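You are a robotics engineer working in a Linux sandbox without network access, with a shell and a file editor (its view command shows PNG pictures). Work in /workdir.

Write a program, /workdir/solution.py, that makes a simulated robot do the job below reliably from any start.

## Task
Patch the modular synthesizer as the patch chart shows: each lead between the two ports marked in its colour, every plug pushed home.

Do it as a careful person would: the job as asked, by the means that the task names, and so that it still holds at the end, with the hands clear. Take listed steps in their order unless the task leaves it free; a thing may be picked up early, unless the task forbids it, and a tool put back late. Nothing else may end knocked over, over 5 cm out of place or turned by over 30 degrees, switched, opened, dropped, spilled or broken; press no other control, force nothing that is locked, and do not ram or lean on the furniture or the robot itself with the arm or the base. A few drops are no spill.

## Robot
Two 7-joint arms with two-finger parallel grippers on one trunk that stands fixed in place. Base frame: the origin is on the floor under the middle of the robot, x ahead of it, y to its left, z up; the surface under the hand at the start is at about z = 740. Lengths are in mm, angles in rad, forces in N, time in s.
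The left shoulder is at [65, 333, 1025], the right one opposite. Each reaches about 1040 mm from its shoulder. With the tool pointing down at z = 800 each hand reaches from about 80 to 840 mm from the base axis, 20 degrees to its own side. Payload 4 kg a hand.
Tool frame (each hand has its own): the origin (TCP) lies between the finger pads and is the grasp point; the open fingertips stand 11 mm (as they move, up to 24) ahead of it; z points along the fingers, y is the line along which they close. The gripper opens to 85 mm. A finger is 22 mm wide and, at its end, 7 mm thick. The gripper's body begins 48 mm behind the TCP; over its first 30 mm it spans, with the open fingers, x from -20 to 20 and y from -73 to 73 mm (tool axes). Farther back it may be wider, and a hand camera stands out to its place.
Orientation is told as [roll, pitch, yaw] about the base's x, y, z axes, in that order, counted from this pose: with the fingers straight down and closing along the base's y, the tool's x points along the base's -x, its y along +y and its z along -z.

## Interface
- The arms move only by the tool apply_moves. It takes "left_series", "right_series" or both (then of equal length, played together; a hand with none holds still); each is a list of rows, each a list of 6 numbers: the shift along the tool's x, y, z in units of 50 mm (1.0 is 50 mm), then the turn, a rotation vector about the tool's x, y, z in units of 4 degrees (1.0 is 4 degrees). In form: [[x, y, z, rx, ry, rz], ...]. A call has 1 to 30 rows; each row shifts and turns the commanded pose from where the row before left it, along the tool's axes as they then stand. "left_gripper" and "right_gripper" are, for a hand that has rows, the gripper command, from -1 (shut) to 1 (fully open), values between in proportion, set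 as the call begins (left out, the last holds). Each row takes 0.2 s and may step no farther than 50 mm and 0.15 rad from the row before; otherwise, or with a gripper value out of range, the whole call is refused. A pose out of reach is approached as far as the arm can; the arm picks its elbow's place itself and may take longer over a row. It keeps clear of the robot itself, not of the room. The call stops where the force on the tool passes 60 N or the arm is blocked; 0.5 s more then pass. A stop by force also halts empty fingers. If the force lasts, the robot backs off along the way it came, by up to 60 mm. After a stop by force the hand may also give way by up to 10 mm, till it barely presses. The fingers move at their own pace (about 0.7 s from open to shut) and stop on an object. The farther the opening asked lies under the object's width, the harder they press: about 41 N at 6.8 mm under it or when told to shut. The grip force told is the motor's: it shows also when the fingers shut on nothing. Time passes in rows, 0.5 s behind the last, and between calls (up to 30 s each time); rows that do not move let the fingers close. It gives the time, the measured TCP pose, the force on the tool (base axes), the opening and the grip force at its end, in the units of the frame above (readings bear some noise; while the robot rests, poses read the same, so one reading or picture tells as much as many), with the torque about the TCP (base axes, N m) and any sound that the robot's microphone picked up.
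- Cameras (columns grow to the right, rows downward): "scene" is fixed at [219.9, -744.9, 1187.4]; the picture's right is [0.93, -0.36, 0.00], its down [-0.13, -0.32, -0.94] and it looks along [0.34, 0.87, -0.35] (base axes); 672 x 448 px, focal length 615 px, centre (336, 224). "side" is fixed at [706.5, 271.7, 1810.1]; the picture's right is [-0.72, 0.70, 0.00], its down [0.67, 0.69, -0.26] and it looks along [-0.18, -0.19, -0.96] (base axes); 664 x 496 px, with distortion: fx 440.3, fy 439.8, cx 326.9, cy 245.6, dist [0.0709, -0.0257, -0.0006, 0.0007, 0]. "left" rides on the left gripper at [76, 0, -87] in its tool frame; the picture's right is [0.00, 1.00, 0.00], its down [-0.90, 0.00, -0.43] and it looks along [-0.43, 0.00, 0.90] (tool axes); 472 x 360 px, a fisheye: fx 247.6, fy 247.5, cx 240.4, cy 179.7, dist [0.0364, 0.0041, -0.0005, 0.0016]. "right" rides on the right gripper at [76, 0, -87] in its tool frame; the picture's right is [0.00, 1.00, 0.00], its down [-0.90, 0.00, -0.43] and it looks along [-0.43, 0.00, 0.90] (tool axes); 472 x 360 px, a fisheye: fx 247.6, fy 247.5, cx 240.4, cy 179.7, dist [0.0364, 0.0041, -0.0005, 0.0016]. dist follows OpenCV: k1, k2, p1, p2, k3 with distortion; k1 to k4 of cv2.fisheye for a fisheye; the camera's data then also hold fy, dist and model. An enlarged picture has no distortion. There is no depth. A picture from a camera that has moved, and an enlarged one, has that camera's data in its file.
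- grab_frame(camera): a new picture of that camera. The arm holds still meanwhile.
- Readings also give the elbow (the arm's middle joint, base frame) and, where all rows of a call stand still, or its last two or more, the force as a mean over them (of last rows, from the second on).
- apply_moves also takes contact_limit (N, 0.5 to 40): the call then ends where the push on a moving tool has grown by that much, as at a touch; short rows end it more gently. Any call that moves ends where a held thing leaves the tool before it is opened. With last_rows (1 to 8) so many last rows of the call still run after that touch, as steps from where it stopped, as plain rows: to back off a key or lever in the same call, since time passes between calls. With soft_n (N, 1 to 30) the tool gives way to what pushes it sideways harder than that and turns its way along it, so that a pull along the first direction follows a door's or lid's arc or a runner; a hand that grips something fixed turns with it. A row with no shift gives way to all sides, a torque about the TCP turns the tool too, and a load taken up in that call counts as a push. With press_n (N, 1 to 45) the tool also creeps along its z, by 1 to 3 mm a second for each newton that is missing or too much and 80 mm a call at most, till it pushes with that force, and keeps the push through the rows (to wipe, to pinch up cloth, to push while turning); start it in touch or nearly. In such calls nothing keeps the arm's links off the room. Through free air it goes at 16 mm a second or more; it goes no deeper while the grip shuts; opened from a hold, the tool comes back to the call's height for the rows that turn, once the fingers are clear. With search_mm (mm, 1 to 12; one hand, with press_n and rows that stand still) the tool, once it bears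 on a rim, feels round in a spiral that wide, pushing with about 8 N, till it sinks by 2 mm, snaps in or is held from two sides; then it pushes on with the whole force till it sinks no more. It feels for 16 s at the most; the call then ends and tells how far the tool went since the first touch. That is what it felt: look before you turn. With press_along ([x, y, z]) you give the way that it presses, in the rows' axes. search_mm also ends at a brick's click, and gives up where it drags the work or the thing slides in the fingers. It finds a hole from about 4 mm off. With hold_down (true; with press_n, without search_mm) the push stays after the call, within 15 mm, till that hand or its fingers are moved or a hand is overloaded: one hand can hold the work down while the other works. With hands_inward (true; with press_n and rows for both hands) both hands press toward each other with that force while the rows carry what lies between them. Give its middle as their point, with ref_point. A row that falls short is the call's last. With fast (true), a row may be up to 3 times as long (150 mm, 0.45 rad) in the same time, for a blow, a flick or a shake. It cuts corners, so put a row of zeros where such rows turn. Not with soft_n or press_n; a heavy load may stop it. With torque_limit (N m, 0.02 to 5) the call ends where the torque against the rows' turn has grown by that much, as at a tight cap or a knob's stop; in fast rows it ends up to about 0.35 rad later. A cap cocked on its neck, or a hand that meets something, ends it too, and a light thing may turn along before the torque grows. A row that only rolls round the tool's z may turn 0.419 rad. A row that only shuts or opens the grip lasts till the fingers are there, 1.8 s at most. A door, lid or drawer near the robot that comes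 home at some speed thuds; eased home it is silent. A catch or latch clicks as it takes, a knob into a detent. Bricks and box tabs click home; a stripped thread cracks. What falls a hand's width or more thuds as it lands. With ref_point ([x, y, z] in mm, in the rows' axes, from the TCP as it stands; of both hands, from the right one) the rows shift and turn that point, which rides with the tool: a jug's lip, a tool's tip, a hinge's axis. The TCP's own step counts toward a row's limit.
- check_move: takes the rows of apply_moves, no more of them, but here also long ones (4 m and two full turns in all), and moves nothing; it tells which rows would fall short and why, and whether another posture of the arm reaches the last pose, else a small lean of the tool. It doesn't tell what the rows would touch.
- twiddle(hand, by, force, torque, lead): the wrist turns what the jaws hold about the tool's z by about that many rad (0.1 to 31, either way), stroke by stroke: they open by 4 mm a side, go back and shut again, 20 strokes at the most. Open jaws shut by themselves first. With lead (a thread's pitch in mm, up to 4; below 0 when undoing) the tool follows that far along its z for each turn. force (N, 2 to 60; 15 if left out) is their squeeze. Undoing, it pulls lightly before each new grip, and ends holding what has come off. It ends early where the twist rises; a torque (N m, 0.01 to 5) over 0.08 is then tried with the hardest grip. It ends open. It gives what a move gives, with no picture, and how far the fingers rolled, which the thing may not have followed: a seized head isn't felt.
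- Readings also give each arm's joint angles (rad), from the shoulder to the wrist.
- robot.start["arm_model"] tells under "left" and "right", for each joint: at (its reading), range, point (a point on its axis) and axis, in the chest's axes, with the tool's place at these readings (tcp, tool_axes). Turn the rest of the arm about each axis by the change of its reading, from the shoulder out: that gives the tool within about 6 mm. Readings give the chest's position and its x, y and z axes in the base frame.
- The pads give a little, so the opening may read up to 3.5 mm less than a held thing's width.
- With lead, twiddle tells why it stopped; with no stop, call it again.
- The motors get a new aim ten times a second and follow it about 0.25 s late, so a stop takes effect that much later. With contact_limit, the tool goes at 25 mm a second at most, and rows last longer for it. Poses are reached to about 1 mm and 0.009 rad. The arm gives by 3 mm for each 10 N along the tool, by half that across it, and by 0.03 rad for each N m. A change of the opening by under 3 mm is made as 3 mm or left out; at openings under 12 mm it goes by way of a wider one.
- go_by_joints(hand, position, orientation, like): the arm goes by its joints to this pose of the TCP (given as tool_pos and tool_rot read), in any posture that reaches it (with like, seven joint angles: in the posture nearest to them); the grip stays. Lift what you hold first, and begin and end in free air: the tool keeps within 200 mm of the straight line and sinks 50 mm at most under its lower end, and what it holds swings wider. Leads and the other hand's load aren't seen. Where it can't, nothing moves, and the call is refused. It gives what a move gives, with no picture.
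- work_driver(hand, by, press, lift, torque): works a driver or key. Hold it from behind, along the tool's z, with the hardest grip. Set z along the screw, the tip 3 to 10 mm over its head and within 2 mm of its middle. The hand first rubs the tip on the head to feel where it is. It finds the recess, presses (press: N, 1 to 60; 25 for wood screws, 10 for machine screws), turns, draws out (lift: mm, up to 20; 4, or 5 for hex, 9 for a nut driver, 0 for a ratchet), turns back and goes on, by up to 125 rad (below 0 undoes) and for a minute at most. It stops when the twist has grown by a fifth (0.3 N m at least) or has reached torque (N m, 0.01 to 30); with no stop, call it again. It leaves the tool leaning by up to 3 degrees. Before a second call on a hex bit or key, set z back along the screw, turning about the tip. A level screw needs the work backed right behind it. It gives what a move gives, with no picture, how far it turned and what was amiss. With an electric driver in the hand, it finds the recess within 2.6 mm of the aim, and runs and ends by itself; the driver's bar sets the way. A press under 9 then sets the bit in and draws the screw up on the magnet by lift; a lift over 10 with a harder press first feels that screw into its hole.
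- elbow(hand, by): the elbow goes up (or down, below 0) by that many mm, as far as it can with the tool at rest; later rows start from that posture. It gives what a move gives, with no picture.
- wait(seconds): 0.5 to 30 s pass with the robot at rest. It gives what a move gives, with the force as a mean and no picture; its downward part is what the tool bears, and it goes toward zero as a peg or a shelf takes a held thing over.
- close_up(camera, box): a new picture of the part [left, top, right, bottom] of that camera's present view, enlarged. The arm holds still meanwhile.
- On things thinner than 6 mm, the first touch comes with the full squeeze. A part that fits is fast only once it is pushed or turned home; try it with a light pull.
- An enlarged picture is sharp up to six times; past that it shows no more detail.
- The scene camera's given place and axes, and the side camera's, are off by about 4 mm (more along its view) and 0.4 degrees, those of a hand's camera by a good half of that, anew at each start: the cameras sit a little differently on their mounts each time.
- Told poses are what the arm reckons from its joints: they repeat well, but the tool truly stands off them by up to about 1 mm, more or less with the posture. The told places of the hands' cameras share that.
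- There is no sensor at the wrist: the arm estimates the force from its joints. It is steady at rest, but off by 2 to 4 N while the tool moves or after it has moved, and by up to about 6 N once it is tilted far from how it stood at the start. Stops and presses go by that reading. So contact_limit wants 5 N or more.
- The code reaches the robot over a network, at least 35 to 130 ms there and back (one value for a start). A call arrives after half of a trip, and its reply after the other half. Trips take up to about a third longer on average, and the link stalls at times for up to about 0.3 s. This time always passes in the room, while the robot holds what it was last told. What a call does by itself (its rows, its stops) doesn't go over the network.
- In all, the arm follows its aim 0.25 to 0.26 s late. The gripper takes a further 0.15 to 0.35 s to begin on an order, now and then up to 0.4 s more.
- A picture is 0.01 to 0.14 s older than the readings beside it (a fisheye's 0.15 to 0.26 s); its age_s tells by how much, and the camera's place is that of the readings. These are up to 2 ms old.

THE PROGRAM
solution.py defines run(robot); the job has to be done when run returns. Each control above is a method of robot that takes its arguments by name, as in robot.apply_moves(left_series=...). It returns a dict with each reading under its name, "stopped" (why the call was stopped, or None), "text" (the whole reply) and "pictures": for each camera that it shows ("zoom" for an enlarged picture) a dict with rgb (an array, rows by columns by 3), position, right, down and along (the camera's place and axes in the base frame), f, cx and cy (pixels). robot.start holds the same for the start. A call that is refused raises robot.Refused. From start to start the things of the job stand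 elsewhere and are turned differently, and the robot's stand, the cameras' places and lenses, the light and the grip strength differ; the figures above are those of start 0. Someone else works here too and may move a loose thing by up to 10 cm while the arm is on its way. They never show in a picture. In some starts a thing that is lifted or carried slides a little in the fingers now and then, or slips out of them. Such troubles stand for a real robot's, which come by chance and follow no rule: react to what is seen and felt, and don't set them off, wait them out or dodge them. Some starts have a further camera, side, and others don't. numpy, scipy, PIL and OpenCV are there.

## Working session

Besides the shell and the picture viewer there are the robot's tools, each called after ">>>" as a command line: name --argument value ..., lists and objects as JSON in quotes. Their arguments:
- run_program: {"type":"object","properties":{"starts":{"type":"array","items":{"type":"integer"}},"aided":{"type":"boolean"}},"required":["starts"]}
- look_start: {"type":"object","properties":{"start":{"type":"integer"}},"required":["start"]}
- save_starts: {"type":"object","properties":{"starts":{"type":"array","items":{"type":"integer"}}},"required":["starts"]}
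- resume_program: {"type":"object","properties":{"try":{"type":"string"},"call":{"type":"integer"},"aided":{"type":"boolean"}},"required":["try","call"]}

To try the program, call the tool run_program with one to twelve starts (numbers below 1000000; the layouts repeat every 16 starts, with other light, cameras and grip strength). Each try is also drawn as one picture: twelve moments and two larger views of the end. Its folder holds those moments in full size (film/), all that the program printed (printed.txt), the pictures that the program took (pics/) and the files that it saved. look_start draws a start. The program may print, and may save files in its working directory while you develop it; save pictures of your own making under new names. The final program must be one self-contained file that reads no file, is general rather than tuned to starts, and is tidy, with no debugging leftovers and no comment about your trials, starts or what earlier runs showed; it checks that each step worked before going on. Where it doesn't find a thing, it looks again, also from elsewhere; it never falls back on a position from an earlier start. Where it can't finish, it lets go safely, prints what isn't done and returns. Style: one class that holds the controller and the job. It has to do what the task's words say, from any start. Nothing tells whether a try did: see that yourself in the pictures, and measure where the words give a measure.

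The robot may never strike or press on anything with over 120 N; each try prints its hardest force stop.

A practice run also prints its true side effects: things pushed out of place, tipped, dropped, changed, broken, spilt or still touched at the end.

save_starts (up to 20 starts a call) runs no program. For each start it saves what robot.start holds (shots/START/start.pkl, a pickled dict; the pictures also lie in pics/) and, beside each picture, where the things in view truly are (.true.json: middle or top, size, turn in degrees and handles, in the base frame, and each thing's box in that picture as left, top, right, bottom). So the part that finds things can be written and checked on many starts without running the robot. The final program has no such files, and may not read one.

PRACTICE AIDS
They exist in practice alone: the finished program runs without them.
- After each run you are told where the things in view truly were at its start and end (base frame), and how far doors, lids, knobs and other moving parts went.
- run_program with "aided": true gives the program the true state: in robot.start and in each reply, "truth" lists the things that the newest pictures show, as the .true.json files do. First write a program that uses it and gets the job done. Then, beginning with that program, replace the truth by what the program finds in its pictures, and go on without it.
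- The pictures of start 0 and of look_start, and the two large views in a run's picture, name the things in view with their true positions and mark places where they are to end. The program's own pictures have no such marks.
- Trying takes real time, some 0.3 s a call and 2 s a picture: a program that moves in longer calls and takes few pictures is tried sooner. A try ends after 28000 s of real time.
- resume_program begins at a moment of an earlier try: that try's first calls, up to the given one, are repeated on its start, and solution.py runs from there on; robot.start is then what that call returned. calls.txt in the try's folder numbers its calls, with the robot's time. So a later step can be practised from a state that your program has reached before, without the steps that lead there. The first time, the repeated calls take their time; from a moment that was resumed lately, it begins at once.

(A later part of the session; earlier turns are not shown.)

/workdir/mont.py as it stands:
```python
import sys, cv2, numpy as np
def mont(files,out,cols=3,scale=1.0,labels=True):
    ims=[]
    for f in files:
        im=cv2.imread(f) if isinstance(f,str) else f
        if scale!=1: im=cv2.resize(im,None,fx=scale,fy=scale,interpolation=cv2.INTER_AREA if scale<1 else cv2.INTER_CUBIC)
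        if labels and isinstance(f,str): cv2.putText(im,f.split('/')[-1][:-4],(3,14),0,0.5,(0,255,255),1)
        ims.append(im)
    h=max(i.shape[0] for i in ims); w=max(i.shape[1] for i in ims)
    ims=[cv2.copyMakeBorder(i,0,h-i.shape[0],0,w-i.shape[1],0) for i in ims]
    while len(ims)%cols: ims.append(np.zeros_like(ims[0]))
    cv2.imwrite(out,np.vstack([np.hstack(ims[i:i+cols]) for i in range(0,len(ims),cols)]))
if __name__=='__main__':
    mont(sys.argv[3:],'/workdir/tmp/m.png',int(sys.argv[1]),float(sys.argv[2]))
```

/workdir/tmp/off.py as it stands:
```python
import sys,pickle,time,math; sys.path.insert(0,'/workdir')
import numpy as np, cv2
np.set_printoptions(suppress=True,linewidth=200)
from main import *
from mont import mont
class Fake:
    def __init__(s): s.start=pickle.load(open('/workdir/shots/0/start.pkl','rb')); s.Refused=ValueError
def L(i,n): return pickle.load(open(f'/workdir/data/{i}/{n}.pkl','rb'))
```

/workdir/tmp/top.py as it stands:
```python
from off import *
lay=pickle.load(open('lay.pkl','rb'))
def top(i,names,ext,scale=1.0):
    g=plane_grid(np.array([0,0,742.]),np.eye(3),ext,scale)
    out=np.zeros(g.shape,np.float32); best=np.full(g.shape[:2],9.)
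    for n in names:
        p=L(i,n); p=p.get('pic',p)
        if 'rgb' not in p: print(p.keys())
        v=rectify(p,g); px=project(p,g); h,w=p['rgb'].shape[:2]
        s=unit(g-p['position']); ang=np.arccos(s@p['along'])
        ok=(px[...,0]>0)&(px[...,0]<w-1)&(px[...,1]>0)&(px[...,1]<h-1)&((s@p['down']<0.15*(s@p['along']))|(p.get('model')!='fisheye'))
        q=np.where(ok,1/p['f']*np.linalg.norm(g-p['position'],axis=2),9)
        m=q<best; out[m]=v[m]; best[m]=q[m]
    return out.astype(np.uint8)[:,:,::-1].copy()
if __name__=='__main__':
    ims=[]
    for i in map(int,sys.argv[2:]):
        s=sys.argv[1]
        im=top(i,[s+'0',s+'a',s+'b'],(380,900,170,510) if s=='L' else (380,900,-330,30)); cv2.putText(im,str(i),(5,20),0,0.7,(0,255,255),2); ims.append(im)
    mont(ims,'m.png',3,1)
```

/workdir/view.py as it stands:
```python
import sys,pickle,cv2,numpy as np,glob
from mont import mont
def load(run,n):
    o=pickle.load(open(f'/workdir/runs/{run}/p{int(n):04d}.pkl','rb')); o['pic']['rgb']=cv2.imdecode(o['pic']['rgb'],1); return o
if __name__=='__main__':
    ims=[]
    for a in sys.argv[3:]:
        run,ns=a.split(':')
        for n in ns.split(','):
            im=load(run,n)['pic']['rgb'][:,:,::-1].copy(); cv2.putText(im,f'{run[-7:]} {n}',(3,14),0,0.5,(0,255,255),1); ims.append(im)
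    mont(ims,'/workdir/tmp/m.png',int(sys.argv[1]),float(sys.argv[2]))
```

View /workdir/tmp/m.png

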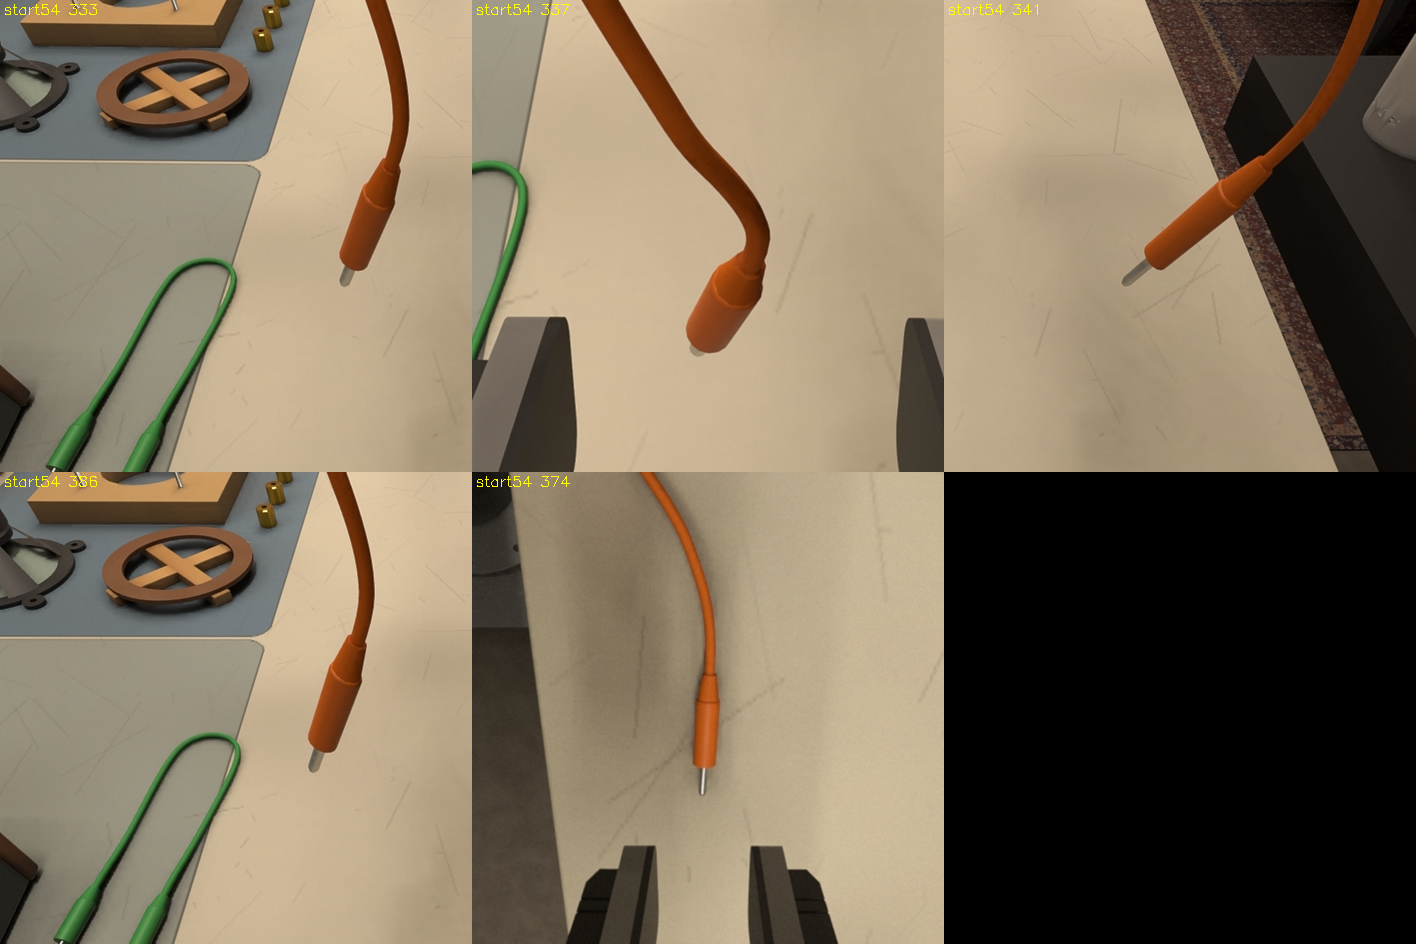

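>>> resume_program --try "023_start54" --call 45 --aided true

```text
start 54: the program ran to its end; ended at 120 s after 25 calls; force stops 0; side effects: ms orange b is still touched; picture: runs/024_start54/film.png
truly, at the start (base frame, mm): red lead middle [518.0, 298.0, 742.0]; red plug middle [501.0, 204.0, 744.0], turned 38.0 degrees; red plug middle [541.0, 205.0, 744.0], turned 146.0 degrees; yellow lead middle [555.0, -198.0, 742.0]; yellow plug middle [561.0, -102.0, 744.0], turned 142.0 degrees; yellow plug middle [600.0, -113.0, 744.0], turned 16.0 degrees; blue lead middle [645.0, 425.0, 742.0]; blue plug middle [614.0, 335.0, 744.0], turned 29.0 degrees; blue plug middle [654.0, 330.0, 744.0], turned 137.0 degrees; green lead middle [528.0, -107.0, 742.0]; green plug middle [520.0, -12.0, 744.0], turned 154.0 degrees; green plug middle [560.0, -17.0, 744.0], turned 27.0 degrees; orange lead middle [755.0, 304.0, 742.0]; orange plug middle [776.0, 226.0, 744.0], turned 25.0 degrees; orange plug middle [816.0, 229.0, 744.0], turned 159.0 degrees; purple lead middle [814.0, -222.0, 742.0]
truly, at the end (base frame, mm): red lead middle [503.0, 307.0, 742.0]; red plug middle [388.0, 253.0, 745.0], turned -45.0 degrees; red plug middle [579.0, 212.0, 745.0], turned -173.0 degrees; yellow lead middle [555.0, -198.0, 742.0]; yellow plug middle [561.0, -102.0, 744.0], turned 142.0 degrees; yellow plug middle [600.0, -113.0, 744.0], turned 16.0 degrees; blue lead middle [639.0, 297.0, 744.0]; blue plug middle [483.0, 331.0, 748.0], turned 176.0 degrees; blue plug middle [798.0, 309.0, 745.0], turned -74.0 degrees; green lead middle [528.0, -107.0, 742.0]; green plug middle [520.0, -12.0, 744.0], turned 154.0 degrees; green plug middle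 [560.0, -17.0, 744.0], turned 27.0 degrees; orange lead middle [730.0, 306.0, 947.0]; orange plug middle [721.0, 306.0, 792.0], turned 161.0 degrees; orange plug middle [758.0, 238.0, 1057.0], turned -177.0 degrees; purple lead middle [814.0, -222.0, 742.0]
['stopped', 'text', 'time_s', 'left_tool_pos', 'left_tool_rot', 'left_wrist_force', 'left_mean force', 'left_moment', 'left_width', 'left_grasp_force', 'left_joint angles', 'left_elbow', 'right_tool_pos', 'right_tool_rot', 'right_wrist_force', 'right_mean force', 'right_moment', 'right_width', 'right_grasp_force', 'right_joint angles', 'right_elbow', "left joints allow a turn about the tool's z of", 'chest position', 'chest axes', 'truth', 'pictures', 'arm_model']
0 [('blu', [614, 335, 744]), ('blu', [654, 330, 744]), ('ora', [776, 226, 745]), ('ora', [816, 229, 745])]
88.7 [803.5, 230.3, 816.4] [('blu', [614, 335, 744]), ('blu', [654, 330, 744]), ('ora', [777, 225, 745]), ('ora', [807, 231, 794])]
90.2 [794.5, 231.8, 866.2] [('blu', [614, 335, 744]), ('blu', [654, 330, 744]), ('ora', [798, 232, 843])]
91.8 [786.5, 233.8, 915.0] [('blu', [566, 353, 745]), ('blu', [661, 329, 745]), ('ora', [753, 196, 749]), ('ora', [790, 234, 892])]
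93.6 [777.6, 235.0, 964.4] [('blu', [501, 420, 745]), ('blu', [737, 356, 746]), ('ora', [764, 190, 761]), ('ora', [781, 235, 942])]
95.2 [768.6, 236.1, 1013.9] [('blu', [469, 490, 745]), ('blu', [788, 434, 746]), ('ora', [773, 236, 991])]
97.1 [759.9, 237.6, 1062.5] [('blu', [471, 474, 746]), ('blu', [801, 480, 745]), ('ora', [694, 280, 784]), ('ora', [764, 237, 1040])]
98.5 [757.8, 237.5, 1068.0] [('blu', [483, 462, 745]), ('blu', [791, 460, 745]), ('ora', [762, 237, 1046])]
100.3 [754.0, 238.4, 1079.4] [('blu', [486, 475, 745]), ('blu', [794, 456, 745]), ('ora', [758, 238, 1057])]
105.1 [('blu', [477, 481, 745]), ('blu', [795, 473, 745]), ('ora', [758, 238, 1057])]
109.9 [('blu', [478, 325, 749]), ('blu', [763, 410, 745]), ('ora', [758, 238, 1057])]
114.7 [('blu', [483, 331, 748]), ('blu', [798, 309, 745]), ('ora', [758, 238, 1057])]
119.6 [('blu', [483, 331, 748]), ('blu', [798, 309, 745]), ('ora', [758, 238, 1057])]
```

```bash
cd /workdir && ls runs/024_start54/pics | head -40 | tr '\n' ' '; python3 - <<'E'
import glob,cv2,json,numpy as np
from mont import mont
fs=sorted(glob.glob('runs/024_start54/pics/*_side.png'))
ims=[cv2.resize(cv2.imread(f)[130:370,230:480],None,fx=1.6,fy=1.6,interpolation=cv2.INTER_CUBIC) for f in fs[-12:]]
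mont(ims,'tmp/m.png',4,1)
E
```

```text
059_side.json 059_side.png 061_side.json 061_side.png 063_side.json 063_side.png 066_side.json 066_side.png 068_side.json 068_side.png 070_side.json 070_side.png 073_side.json 073_side.png 075_side.json 075_side.png 077_side.json 077_side.png 080_side.json 080_side.png 082_side.json 082_side.png 085_side.json 085_side.png 087_side.json 087_side.png 
```

View /workdir/tmp/m.png

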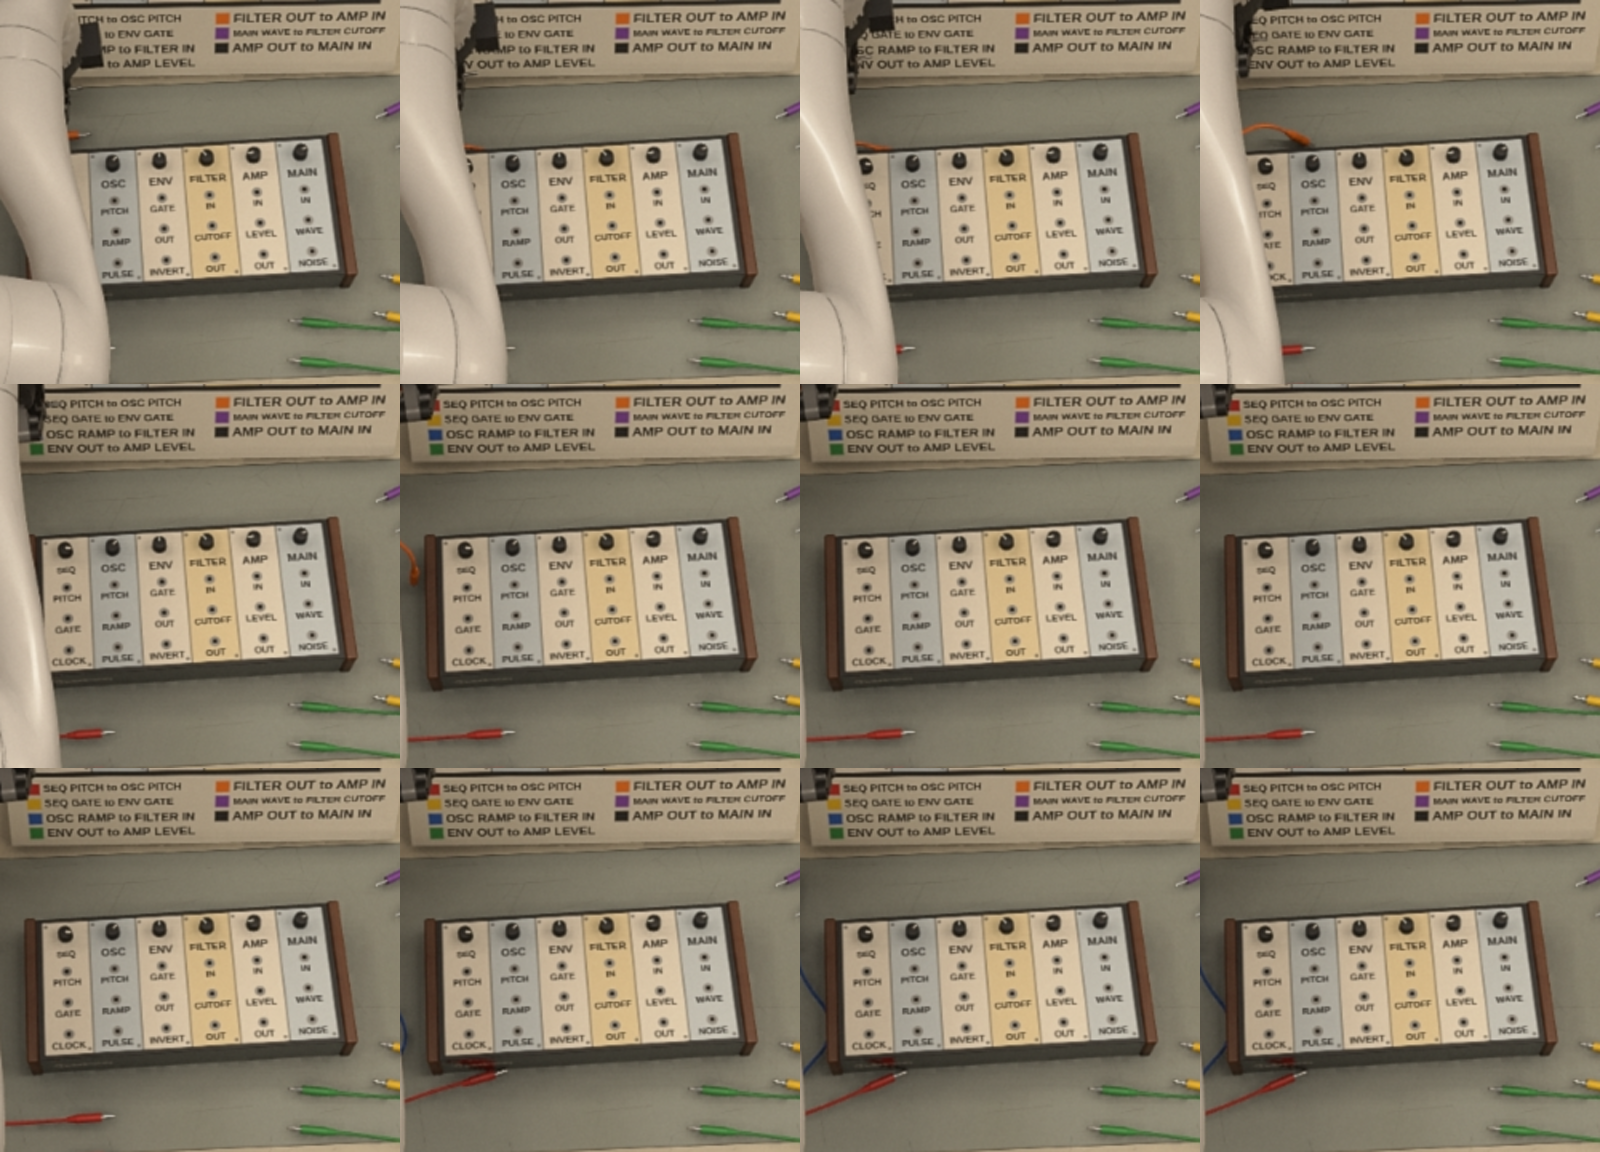

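```bash
cd /workdir && sed -n 252,272p runs/023_start54/log.txt | cut -c1-200; grep -n -A12 'STEP black' runs/023_start60/log.txt | head -40 | cut -c1-200; ls runs/023_start54/p02[01]*.pkl | tr '\n' ' '
```

```text
## STEP blue {'left': None, 'right': None}
197 t402 go_by |r n0 [576.4  46.4 924.4] w19.6 F[-0. -2. -0.] q[ 1.   0.6  0.3  2.  -0.2 -0.4 -0.1] el[ 202. -139. 1372.] 
198 t406 go_by |r n0 [549.2 -19.5 955.6] w19.6 F[-3. -1.  1.] q[ 0.7  0.4  0.4  2.2  0.9 -0.6 -0.7] el[ 204. -215. 1403.] 
199 t408 go_by |r n0 [526.9 -76.7 981.7] w19.6 F[-1. -0.  1.] q[ 0.4  0.4  0.4  2.2  1.5 -0.8 -0.8] el[ 206. -268. 1415.] 
200 t413 go_by |r n0 [ 450.3 -265.  1070.6] w19.6 F[-0. -2. -2.] q[ 1.   0.3  1.3  1.6  2.7 -1.5 -1.4] el[ 145. -224. 1423.] 
201 t423 go_by |l n0 [ 614.7  338.  1029.6] w19.6 F[0. 2. 1.] q[ 0.3  0.7  0.6  1.1  2.8 -1.5  2. ] el[ 311.  262. 1356.] 
202 t424 apply |l n6 [615.7 337.6 866.4] w19.6 F[-0.  2.  1.] q[ 0.3  0.8  0.6  1.4  2.7 -1.1  2. ] el[ 350.  249. 1319.] 
203 close_up {'camera': 'left', 'box': [141, 62, 321, 232]}
## TROUBLE the blue lead is no longer where it was
## STEP blue {'left': None, 'right': None}
204 t427 apply |l n10 [ 614.2  338.5 1030.4] w19.6 F[ 0. -1.  0.] q[ 0.3  0.6  0.6  1.1  2.8 -1.5  2. ] el[ 308.  265. 1358.] 
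205 t438 go_by |l n0 [ 450.   318.1 1070.3] w19.6 F[-0.  1. -1.] q[ 0.8  0.3  1.3  1.6  2.7 -1.5 -1.2] el[ 161.  235. 1422.] 
206 t440 go_by |l n0 [ 631.8  358.6 1019.5] w19.6 F[-1.  0.  2.] q[ 0.2  0.7  0.7  1.   2.7 -1.5 -1.3] el[ 332.  269. 1340.] 
207 grab_frame {'camera': 'left'}
## lying blue 290 0.67 [473.7 475.2 744.5] err [ 3.2  0.3 -0.5] tilt 90; 0.63 [804.2 490.1 744.5] err [ 2.6  1.4 -0.5] tilt 89;
208 close_up {'camera': 'left', 'box': [276, 138, 387, 235]}
## lying blue 60 0.91 [471.2 476.2 744.5] err [ 0.7  1.2 -0.5] tilt 90;
209 t445 go_by |l n0 [ 494.4  437.1 1031.9] w21.2 F[ 16. -37.   7.] q[ 0.4  0.4  1.   1.5  2.8 -1.4 -2.5] el[ 233.  258. 1401.] 
210 t446 apply |l n6 [ 491.1  440.5 1024.1] w22.0 F[ 1. -0. -1.] q[ 0.5  0.4  1.   1.6  2.8 -1.3 -2.5] el[ 229.  250. 1402.] stops so far: 1, the hardest at 60 N / stopped in row 3 (left hand): the fo
## TROUBLE a move was stopped: stopped in row 3 (left hand): the force on the tool passed its limit at 60 N (the readings are from after the stop); the commanded pose is now the measured one
## STEP blue {'left': None, 'right': None}
563:## STEP black {'left': None, 'right': None}
564-442 t898 go_by |r n0 [525.5  -8.4 925.8] w19.4 F[-0.  1.  1.] q[ 1.   0.5  0.3  2.3 -0.2 -0.5 -0.1] el[ 178. -166. 1394.] 
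565-443 t902 go_by |r n0 [510.1 -62.8 956.4] w19.4 F[0. 0. 1.] q[ 0.7  0.4  0.5  2.3  0.8 -0.7 -0.6] el[ 182. -235. 1416.] 
566-444 t905 go_by |r n0 [ 495.8 -109.9  982.5] w19.4 F[ 0. -1.  2.] q[ 0.5  0.3  0.6  2.3  1.5 -0.9 -0.8] el[ 189. -273. 1421.] 
567-445 t909 go_by |r n0 [ 449.9 -265.6 1070.4] w19.4 F[-0. -0.  1.] q[ 1.   0.3  1.2  1.6  2.7 -1.4 -1.4] el[ 144. -227. 1424.] 
568-446 t917 go_by |l n0 [ 781.9  371.7 1030. ] w19.4 F[ 0.  0. -1.] q[ 0.1  0.9  0.6  0.6  2.6 -1.5  1.5] el[ 392.  307. 1282.] 
569-447 t919 apply |l n6 [780.4 371.  865.5] w19.4 F[-1.  0.  1.] q[ 0.1  1.1  0.6  0.6  2.6 -1.4  1.5] el[ 441.  304. 1202.] 
570-448 close_up {'camera': 'left', 'box': [135, 46, 332, 233]}
571-## TROUBLE the black lead is no longer where it was
572:## STEP black {'left': None, 'right': None}
573-449 t922 apply |l n10 [ 780.9  371.2 1030.7] w19.4 F[ 2. -0. -1.] q[ 0.1  0.9  0.6  0.6  2.6 -1.5  1.5] el[ 393.  306. 1281.] 
574-450 t931 go_by |l n0 [ 450.4  346.5 1070.1] w19.4 F[-0.  1. -2.] q[ 0.7  0.3  1.2  1.6  2.7 -1.5 -1.2] el[ 171.  244. 1422.] 
575-451 t933 go_by |l n0 [ 605.2  386.2 1019.8] w19.4 F[-1.  1. -1.] q[ 0.2  0.7  0.7  1.1  2.7 -1.5 -1.2] el[ 314.  274. 1356.] 
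576-452 grab_frame {'camera': 'left'}
577-## lying black 290 0.78 [769.  291.4 744.7] no truth; 0.76 [783.  315.5 744.7] no truth;
578-453 close_up {'camera': 'left', 'box': [74, 0, 189, 124]}
579-## lying black 60 0.86 [768.5 291.5 744.7] no truth; 0.83 [782.3 315.9 744.7] no truth;
580-454 t940 go_by |l n0 [ 768.2  292.  1029.8] w19.4 F[-2.  1.  0.] q[ 0.2  0.9  0.5  0.6  2.7 -1.5  0.8] el[ 383.  271. 1288.] 
581-455 t942 apply |l n6 [767.3 291.9 866.5] w19.4 F[-0. -0. -2.] q[ 0.2  1.1  0.5  0.6  2.6 -1.4  0.8] el[ 434.  262. 1206.] 
582-456 close_up {'camera': 'left', 'box': [120, 28, 342, 240]}
583-## lying black 60 0.55 [770.3 289.6 744.7] no truth; 0.54 [713.4 295.  744.7] no truth;
584-457 t944 apply |l n6 [770.2 289.  775.5] w19.4 F[-0.  1. -1.] q[ 0.2  1.3  0.5  0.5  2.6 -1.4  0.7] el[ 460.  268. 1138.] 
--
592:## STEP black {'left': 'across', 'right': None}
593-465 t970 go_by |l n0 [ 399.7   85.6 1164.9] w8.6 F[-1.  1. -1.] q[ 1.3  0.3  1.   1.2  2.8 -1.8 -1.9] el[ 110.  193. 1420.] 
594-466 t973 go_by |r n0 [ 400.1 -145.1  934.6] w19.4 F[-1. -2.  3.] q[ 0.1  0.5  0.3  2.2  2.  -1.3 -0.5] el[ 265. -322. 1392.] 
595-467 t974 apply |r n3 [ 354.4 -102.9  870.8] w39.6 F[ 1. -2.  3.] q[ 0.1  0.6  0.3  2.4  1.7 -1.1 -0.2] el[ 312. -308. 1361.] 
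596-468 close_up {'camera': 'right', 'box': [234, 19, 403, 161]}
597-469 t976 apply |r n4 [ 445.7 -102.8  869.6] w39.6 F[-1. -2.  2.] q[ 0.1  0.7  0.3  2.1  1.8 -1.2 -0.4] el[ 335. -301. 1342.] 
598-470 close_up {'camera': 'right', 'box': [75, 17, 245, 161]}
599-## dangling [390.    2.6 873. ] lean [-6.1 -1.1] 0.94 no truth
600-471 t978 apply |r n5 [394.  -42.1 915.3] w39.6 F[-1. -2.  3.] q[ 0.3  0.6  0.2  2.2  1.8 -1.1 -0.6] el[ 275. -275. 1382.] 
601-472 close_up {'camera': 'right', 'box': [182, 139, 286, 237]}
602-473 t980 apply |r n6 [391.   -9.9 889.1] w39.6 F[-0. -2.  3.] q[ 0.3  0.6  0.2  2.2  1.7 -1.  -0.6] el[ 293. -255. 1367.] 
603-474 t981 apply |r n1 [391.8  -9.6 889.3] w8.6 F[-1. -2.  4.] q[ 0.3  0.6  0.2  2.1  1.7 -1.  -0.6] el[ 293. -255. 1367.] 
604:## STEP black {'left': 'across', 'right': 'upright'}
605-475 t984 apply |l n8 [ 400.2  124.  1015.2] w8.6 F[-2. -0. -1.] q[ 0.7  0.2  0.8  2.   2.2 -1.3 -1. ] el[ 147.  269. 1432.] |r n8 [ 399.5  -57.4 1005.2] w8.6 F[-1. -1.  2.] q[ 0.3  0.3  0.3  2.1  
606-476 t986 apply |l n9 [399.5  27.9 881.2] w8.6 F[-3.  2.  2.] q[ 0.4  0.8  0.5  2.2  1.5 -1.4 -0.2] el[ 334.  205. 1319.] |r n9 [ 399.9  -58.4 1075.1] w8.6 F[-0. -2.  2.] q[ 0.3  0.2  0.3  2.   2. 
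607-477 t988 apply |l n1 [399.4  27.9 881.2] w39.6 F[-3.  2.  2.] q[ 0.4  0.8  0.5  2.2  1.5 -1.4 -0.2] el[ 334.  205. 1319.] 
608-478 t989 apply |l n5 [399.7 104.9 889.3] w39.6 F[-2.  0. -0.] q[ 0.4  0.7  0.6  2.2  1.8 -1.4 -0.3] el[ 314.  235. 1347.] 
runs/023_start54/p0203.pkl runs/023_start54/p0207.pkl runs/023_start54/p0208.pkl runs/023_start54/p0214.pkl runs/023_start54/p0215.pkl 
```

```bash
cd /workdir && python3 - <<'E'
from view import *
ims=[load(r,n)['pic']['rgb'][:,:,::-1].copy() for r,n in (('023_start54',207),('023_start54',208),('023_start54',203),('023_start60',452),('023_start60',453),('023_start60',456))]
mont(ims,'tmp/m.png',3,1.1)
import sys; sys.path.insert(0,'tmp')
E
cd tmp; python3 top.py L 9 12 13 14 15 2>/dev/null; cp m.png m1.png; python3 top.py R 12 13 14 15 2>/dev/null; python3 -c "
import cv2,numpy as np
a=cv2.imread('m1.png');b=cv2.imread('m.png');cv2.imwrite('m2.png',np.vstack([a,b]))"; cd ..; python3 - <<'E'
from view import *
ims=[load(r,n)['pic']['rgb'][:,:,::-1].copy() for r,n in (('023_start54',207),('023_start54',208),('023_start54',203),('023_start60',452),('023_start60',453),('023_start60',456))]
mont(ims,'tmp/m.png',3,1.1)
E
```

```text
(no output)
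```

View /workdir/tmp/m.png

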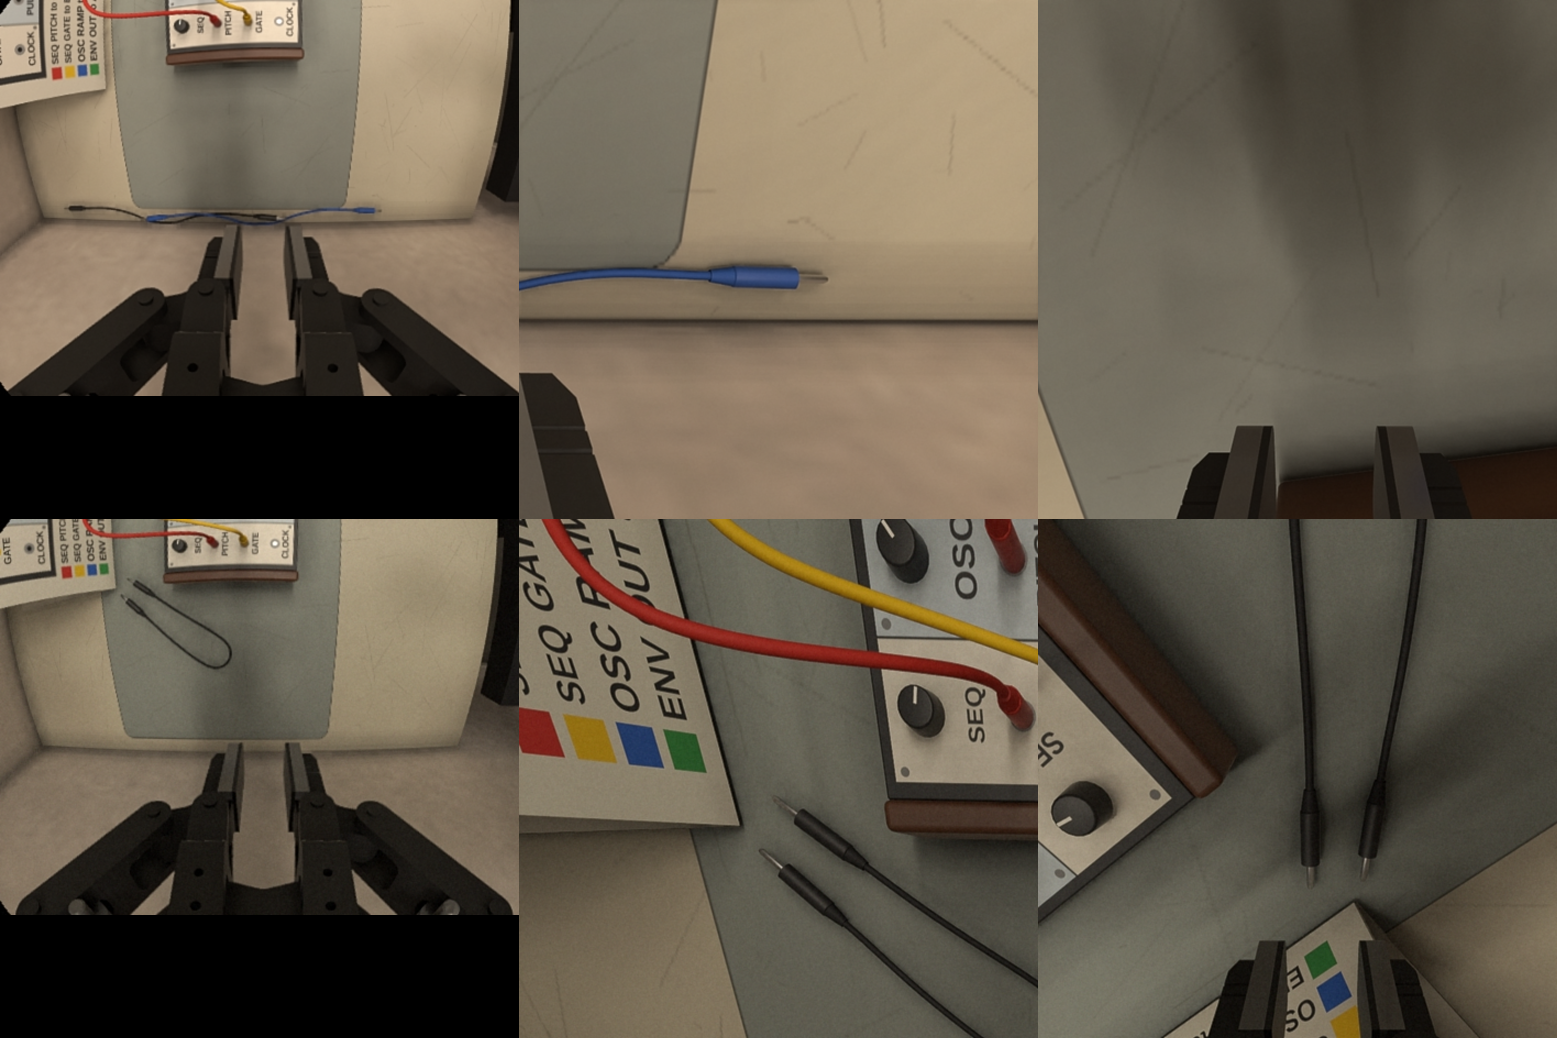

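View /workdir/tmp/m2.png

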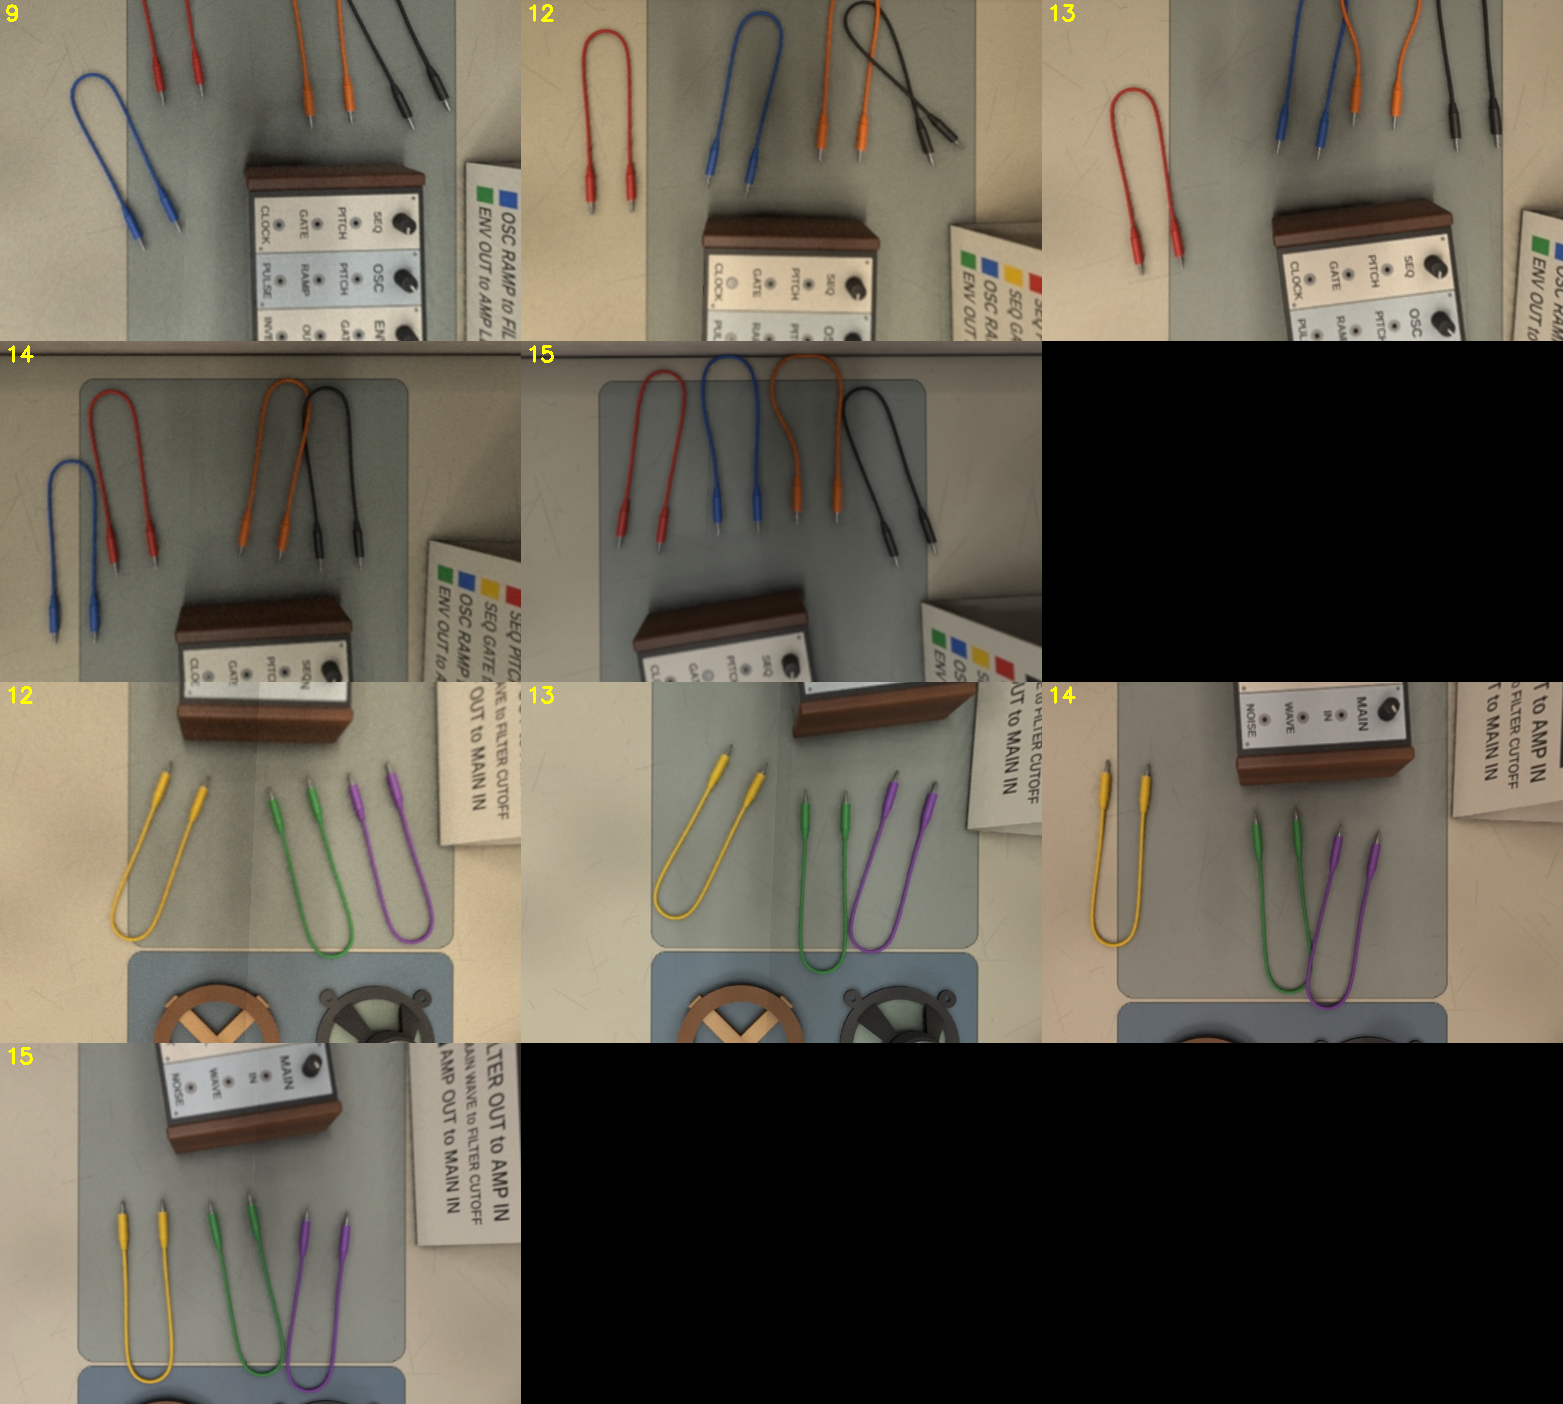

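```bash
cd /workdir && for r in runs/022_start9 runs/022_start0 runs/022_start6 runs/022_start11 runs/023_start59 runs/023_start60 runs/023_start52; do echo == $r; grep -E '## (lying .* (60|20) |TROUBLE)' $r/log.txt | sed -E 's/ err \[[^]]*\] tilt [0-9]+//g; s/ no truth//g; s/ +74[0-9]\.[0-9 ]*\]/]/g' | cut -c4-90 | awk '!s[$0]++' | head -32; done
```

```text
== runs/022_start9
lying red 60 0.93 [538.2 431.5]; 0.93 [577.5 438.6];
lying blue 60 0.98 [513.3 284.5]; 0.98 [549.1 302.1];
lying orange 60 0.93 [687.  407.7]; 0.93 [726.4 412.1];
lying black 60 0.77 [779.5 405.]; 0.73 [814.9 422.6];
lying yellow 60 0.95 [578.2  36.3]; 0.95 [543.   17.3];
lying green 60 0.91 [689.4 -81.3]; 0.79 [652.7 -65.4];
lying purple 60 0.94 [770.8 -26.2]; 0.94 [735.6 -44.7];
lying red 60 0.91 [578.8 439.1]; 0.90 [539.6 431.9];
lying red 20 0.90 [578.8 439.6];
lying yellow 60 0.90 [578.7  35.7]; 0.90 [543.8  16.7];
lying blue 60 0.90 [549.7 302.9]; 0.89 [513.9 285.4];
lying blue 20 0.90 [549.8 303.6];
lying purple 60 0.90 [735.7 -44.8]; 0.90 [770.9 -26.1];
lying orange 60 0.91 [727.8 412.9]; 0.91 [688.5 408.5];
lying green 60 0.90 [653.7 -65.2]; 0.89 [690.5 -81.];
lying black 60 0.69 [780.9 406.9];
== runs/022_start0
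lying red 60 0.94 [473.1 328.4]; 0.92 [508.4 347.6];
lying blue 60 0.92 [563.4 321.8]; 0.92 [603.6 322.6];
lying orange 60 0.94 [637.5 307.9]; 0.94 [677.4 307.8];
lying black 60 0.67 [721.6 359.1]; 0.65 [760.  368.7];
lying yellow 60 0.93 [ 479.6 -118.4]; 0.92 [ 446.7 -141.2];
lying green 60 0.94 [ 643.3 -122.6]; 0.93 [ 603.1 -123.];
lying purple 60 0.96 [ 739.  -155.3]; 0.95 [ 701.2 -168.5];
lying red 60 0.90 [514.  345.6]; 0.90 [478.6 326.3];
lying yellow 60 0.90 [ 479.5 -115.2]; 0.89 [ 446.5 -137.9];
lying yellow 20 0.90 [ 479.4 -115.];
lying blue 60 0.91 [608.3 321.2]; 0.90 [568.1 320.4];
lying blue 20 0.91 [607.9 321.4];
lying purple 60 0.90 [ 700.4 -165.7]; 0.90 [ 737.9 -152.3];
lying orange 60 0.91 [681.9 307.1]; 0.91 [641.5 307.2];
TROUBLE a move was stopped: stopped in row 6 (left hand): the arm was blocked (upper ar
TROUBLE a move was stopped: stopped in row 2 (left hand): the arm was blocked (upper ar
lying green 60 0.93 [ 643.2 -121.6]; 0.92 [ 603.1 -122.];
lying green 60 0.90 [ 643.9 -119.2]; 0.90 [ 603.9 -119.5];
lying black 60 0.72 [729.5 353.7]; 0.66 [768.7 360.8];
== runs/022_start6
lying red 60 0.96 [543.4 210.3]; 0.96 [503.7 209.1];
lying blue 60 0.92 [656.4 333.8]; 0.92 [616.8 338.7];
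lying orange 60 0.97 [817.3 232.3]; 0.97 [777.6 229.7];
lying black 60 0.70 [805.  323.6]; 0.67 [765.5 322.9];
lying yellow 60 0.94 [ 561.9 -103.2]; 0.93 [ 599.7 -114.3];
lying green 60 0.96 [520.9 -13.4]; 0.95 [560.3 -18.8];
lying purple 60 0.95 [ 793.6 -130.8]; 0.94 [ 757.4 -147.5];
lying red 60 0.90 [542.8 206.8]; 0.89 [503.1 205.7];
lying yellow 60 0.90 [ 600.8 -112.6]; 0.90 [ 562.4 -101.6];
lying yellow 20 0.90 [ 600.9 -112.3];
lying blue 60 0.91 [656.1 330.9]; 0.90 [616.1 335.9];
lying blue 20 0.90 [655.7 329.5];
lying purple 60 0.90 [ 758.2 -144.9]; 0.90 [ 794.7 -128.2];
lying orange 60 0.90 [777.9 227.8]; 0.90 [817.8 230.4];
TROUBLE the orange plug was missed on the table
lying orange 60 0.97 [818.4 232.7]; 0.87 [778.6 229.3];
lying orange 60 0.90 [778.  227.7]; 0.90 [817.9 230.3];
lying orange 60 0.96 [778.5 229.2]; 0.96 [818.5 231.9];
lying orange 60 0.90 [777.8 227.8]; 0.90 [817.7 230.4];
lying orange 60 0.97 [818.4 232.]; 0.97 [778.4 229.4];
lying orange 60 0.90 [778.4 227.4]; 0.90 [818.5 229.9];
== runs/022_start11
lying red 60 0.94 [439.8 286.3]; 0.94 [399.9 284.1];
lying blue 60 0.92 [554.3 338.1]; 0.91 [594.1 336.7];
lying orange 60 0.93 [671.8 349.8]; 0.93 [632.  351.3];
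lying black 60 0.75 [863.9 278.2]; 0.73 [826.3 292.4];
lying yellow 60 0.93 [ 555.4 -122.]; 0.92 [ 516.1 -129.1];
lying green 60 0.92 [ 645.4 -122.3]; 0.91 [ 605.6 -126.4];
lying purple 60 0.96 [ 743.2 -102.1]; 0.95 [ 704.9 -113.5];
lying red 60 0.90 [439.2 283.8]; 0.89 [399.4 281.7];
lying yellow 60 0.90 [ 554.5 -120.2]; 0.90 [ 515.3 -127.3];
lying yellow 20 0.90 [ 554.7 -119.9];
lying blue 60 0.90 [554.3 333.6]; 0.90 [594.3 332.2];
lying purple 60 0.89 [742.3 -99.8]; 0.89 [ 704.1 -111.2];
TROUBLE a move was stopped: stopped in row 7 (left hand): the arm was blocked (upper ar
lying orange 60 0.91 [672.2 345.1]; 0.91 [632.2 346.6];
lying green 60 0.89 [ 644.4 -120.]; 0.89 [ 604.7 -124.];
lying black 60 0.81 [825.4 282.7]; 0.78 [863.8 272.7];
TROUBLE a move was stopped: stopped in row 1 (left hand): the arm was blocked (upper ar
== runs/023_start59
lying red 60 0.94 [400.6 284.8]; 0.93 [440.4 286.7];
lying blue 60 0.91 [594.7 335.8]; 0.91 [554.9 337.5];
lying orange 60 0.93 [672.4 348.1]; 0.93 [632.6 349.9];
lying black 60 0.76 [864.4 274.4]; 0.72 [827.2 291.1];
lying yellow 60 0.93 [ 555.3 -121.3]; 0.93 [ 515.9 -128.2];
lying green 60 0.92 [ 645.7 -122.2]; 0.92 [ 605.8 -126.1];
lying purple 60 0.96 [ 743.8 -101.9]; 0.96 [ 705.3 -113.2];
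lying black 60 0.73 [824.9 288.2]; 0.69 [862.9 278.5];
lying red 60 0.89 [437.3 285.5]; 0.88 [397.6 283.7];
lying yellow 60 0.91 [ 555.1 -119.6]; 0.90 [ 515.5 -126.5];
lying yellow 20 0.90 [ 554.4 -119.7];
lying blue 60 0.89 [592.6 334.5]; 0.89 [552.9 336.3];
lying purple 60 0.90 [ 703.7 -109.1]; 0.90 [742.3 -97.8];
lying orange 60 0.90 [630.4 348.7]; 0.90 [670.2 346.9];
lying green 60 0.90 [ 644.7 -119.4]; 0.90 [ 604.9 -123.5];
lying black 60 0.75 [344.9 143.2];
lying black 20 0.75 [345.  144.1];
== runs/023_start60
lying red 60 0.94 [491.3 324.9]; 0.94 [451.3 322.9];
lying blue 60 0.92 [610.8 341.2]; 0.92 [571.8 349.4];
lying orange 60 0.94 [720.1 374.9]; 0.94 [680.4 376.2];
lying black 60 0.81 [802.6 381.1]; 0.75 [782.4 371.4];
lying yellow 60 0.94 [541.2 -75.1]; 0.93 [578.6 -89.3];
lying green 60 0.92 [693.6 -90.]; 0.92 [ 655.2 -101.2];
lying purple 60 0.96 [773.5 -75.1]; 0.95 [735.1 -86.4];
lying red 60 0.89 [492.  322.8]; 0.88 [452.2 320.6];
lying yellow 60 0.90 [579.3 -89.4]; 0.90 [542.1 -75.2];
lying blue 60 0.90 [611.1 338.3]; 0.90 [572.1 346.6];
lying blue 20 0.89 [611.1 338.];
lying purple 60 0.89 [735.8 -86.1]; 0.89 [774.2 -74.8];
lying orange 60 0.91 [721.  371.8]; 0.91 [681.2 373.1];
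lying green 60 0.89 [ 655.9 -100.8]; 0.89 [694.3 -89.6];
TROUBLE the black lead is no longer where it was
lying black 60 0.86 [768.5 291.5]; 0.83 [782.3 315.9];
lying black 60 0.55 [770.3 289.6]; 0.54 [713.4 295.];
== runs/023_start52
lying red 60 0.97 [429.2 231.]; 0.97 [464.3 249.5];
lying blue 60 0.92 [557.6 352.9]; 0.92 [597.5 353.1];
lying orange 60 0.92 [635.3 352.1]; 0.92 [674.9 349.1];
lying black 60 0.77 [748.1 297.5]; 0.74 [787.9 298.9];
lying yellow 60 0.95 [470.9 -80.7]; 0.93 [ 439.9 -105.9];
lying green 60 0.98 [525.9  11.4]; 0.97 [492.9 -12.];
lying purple 60 0.93 [ 622.5 -125.1]; 0.86 [ 582.8 -118.5];
lying red 60 0.90 [464.1 247.4]; 0.89 [429.  228.7];
lying yellow 60 0.90 [469.5 -78.1]; 0.89 [ 438.1 -103.];
lying blue 60 0.90 [596.9 351.7]; 0.90 [557.2 351.4];
lying purple 60 0.90 [ 621.7 -121.8]; 0.82 [ 582.  -115.1];
lying purple 20 0.90 [ 621.8 -122.7];
TROUBLE the purple plug on the table was missed
lying purple 60 0.93 [ 605.4 -132.1]; 0.75 [ 581.3 -130.9];
TROUBLE the purple lead is no longer where it was
lying purple 60 0.69 [ 403.8 -112.3];
lying purple 60 0.81 [ 412.8 -106.2];
lying purple 60 0.71 [ 414.6 -109.];
lying purple 60 0.81 [ 412.9 -107.4];
lying purple 60 0.73 [ 414.6 -109.];
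lying purple 60 0.83 [ 413.3 -106.3];
lying purple 60 0.75 [ 414.8 -109.2];
lying purple 60 0.84 [ 413.3 -106.5];
lying purple 60 0.75 [ 414.7 -109.];
lying purple 60 0.84 [ 413.1 -106.];
lying purple 60 0.76 [ 415.1 -108.9];
lying purple 60 0.84 [ 412.7 -106.5];
lying purple 60 0.76 [ 414.9 -108.7];
lying purple 60 0.85 [ 413.1 -106.1];
lying orange 60 0.91 [675.2 347.1]; 0.91 [635.5 350.];
TROUBLE the green lead is no longer where it was
lying green 60 0.95 [668.9 -85.3];
```

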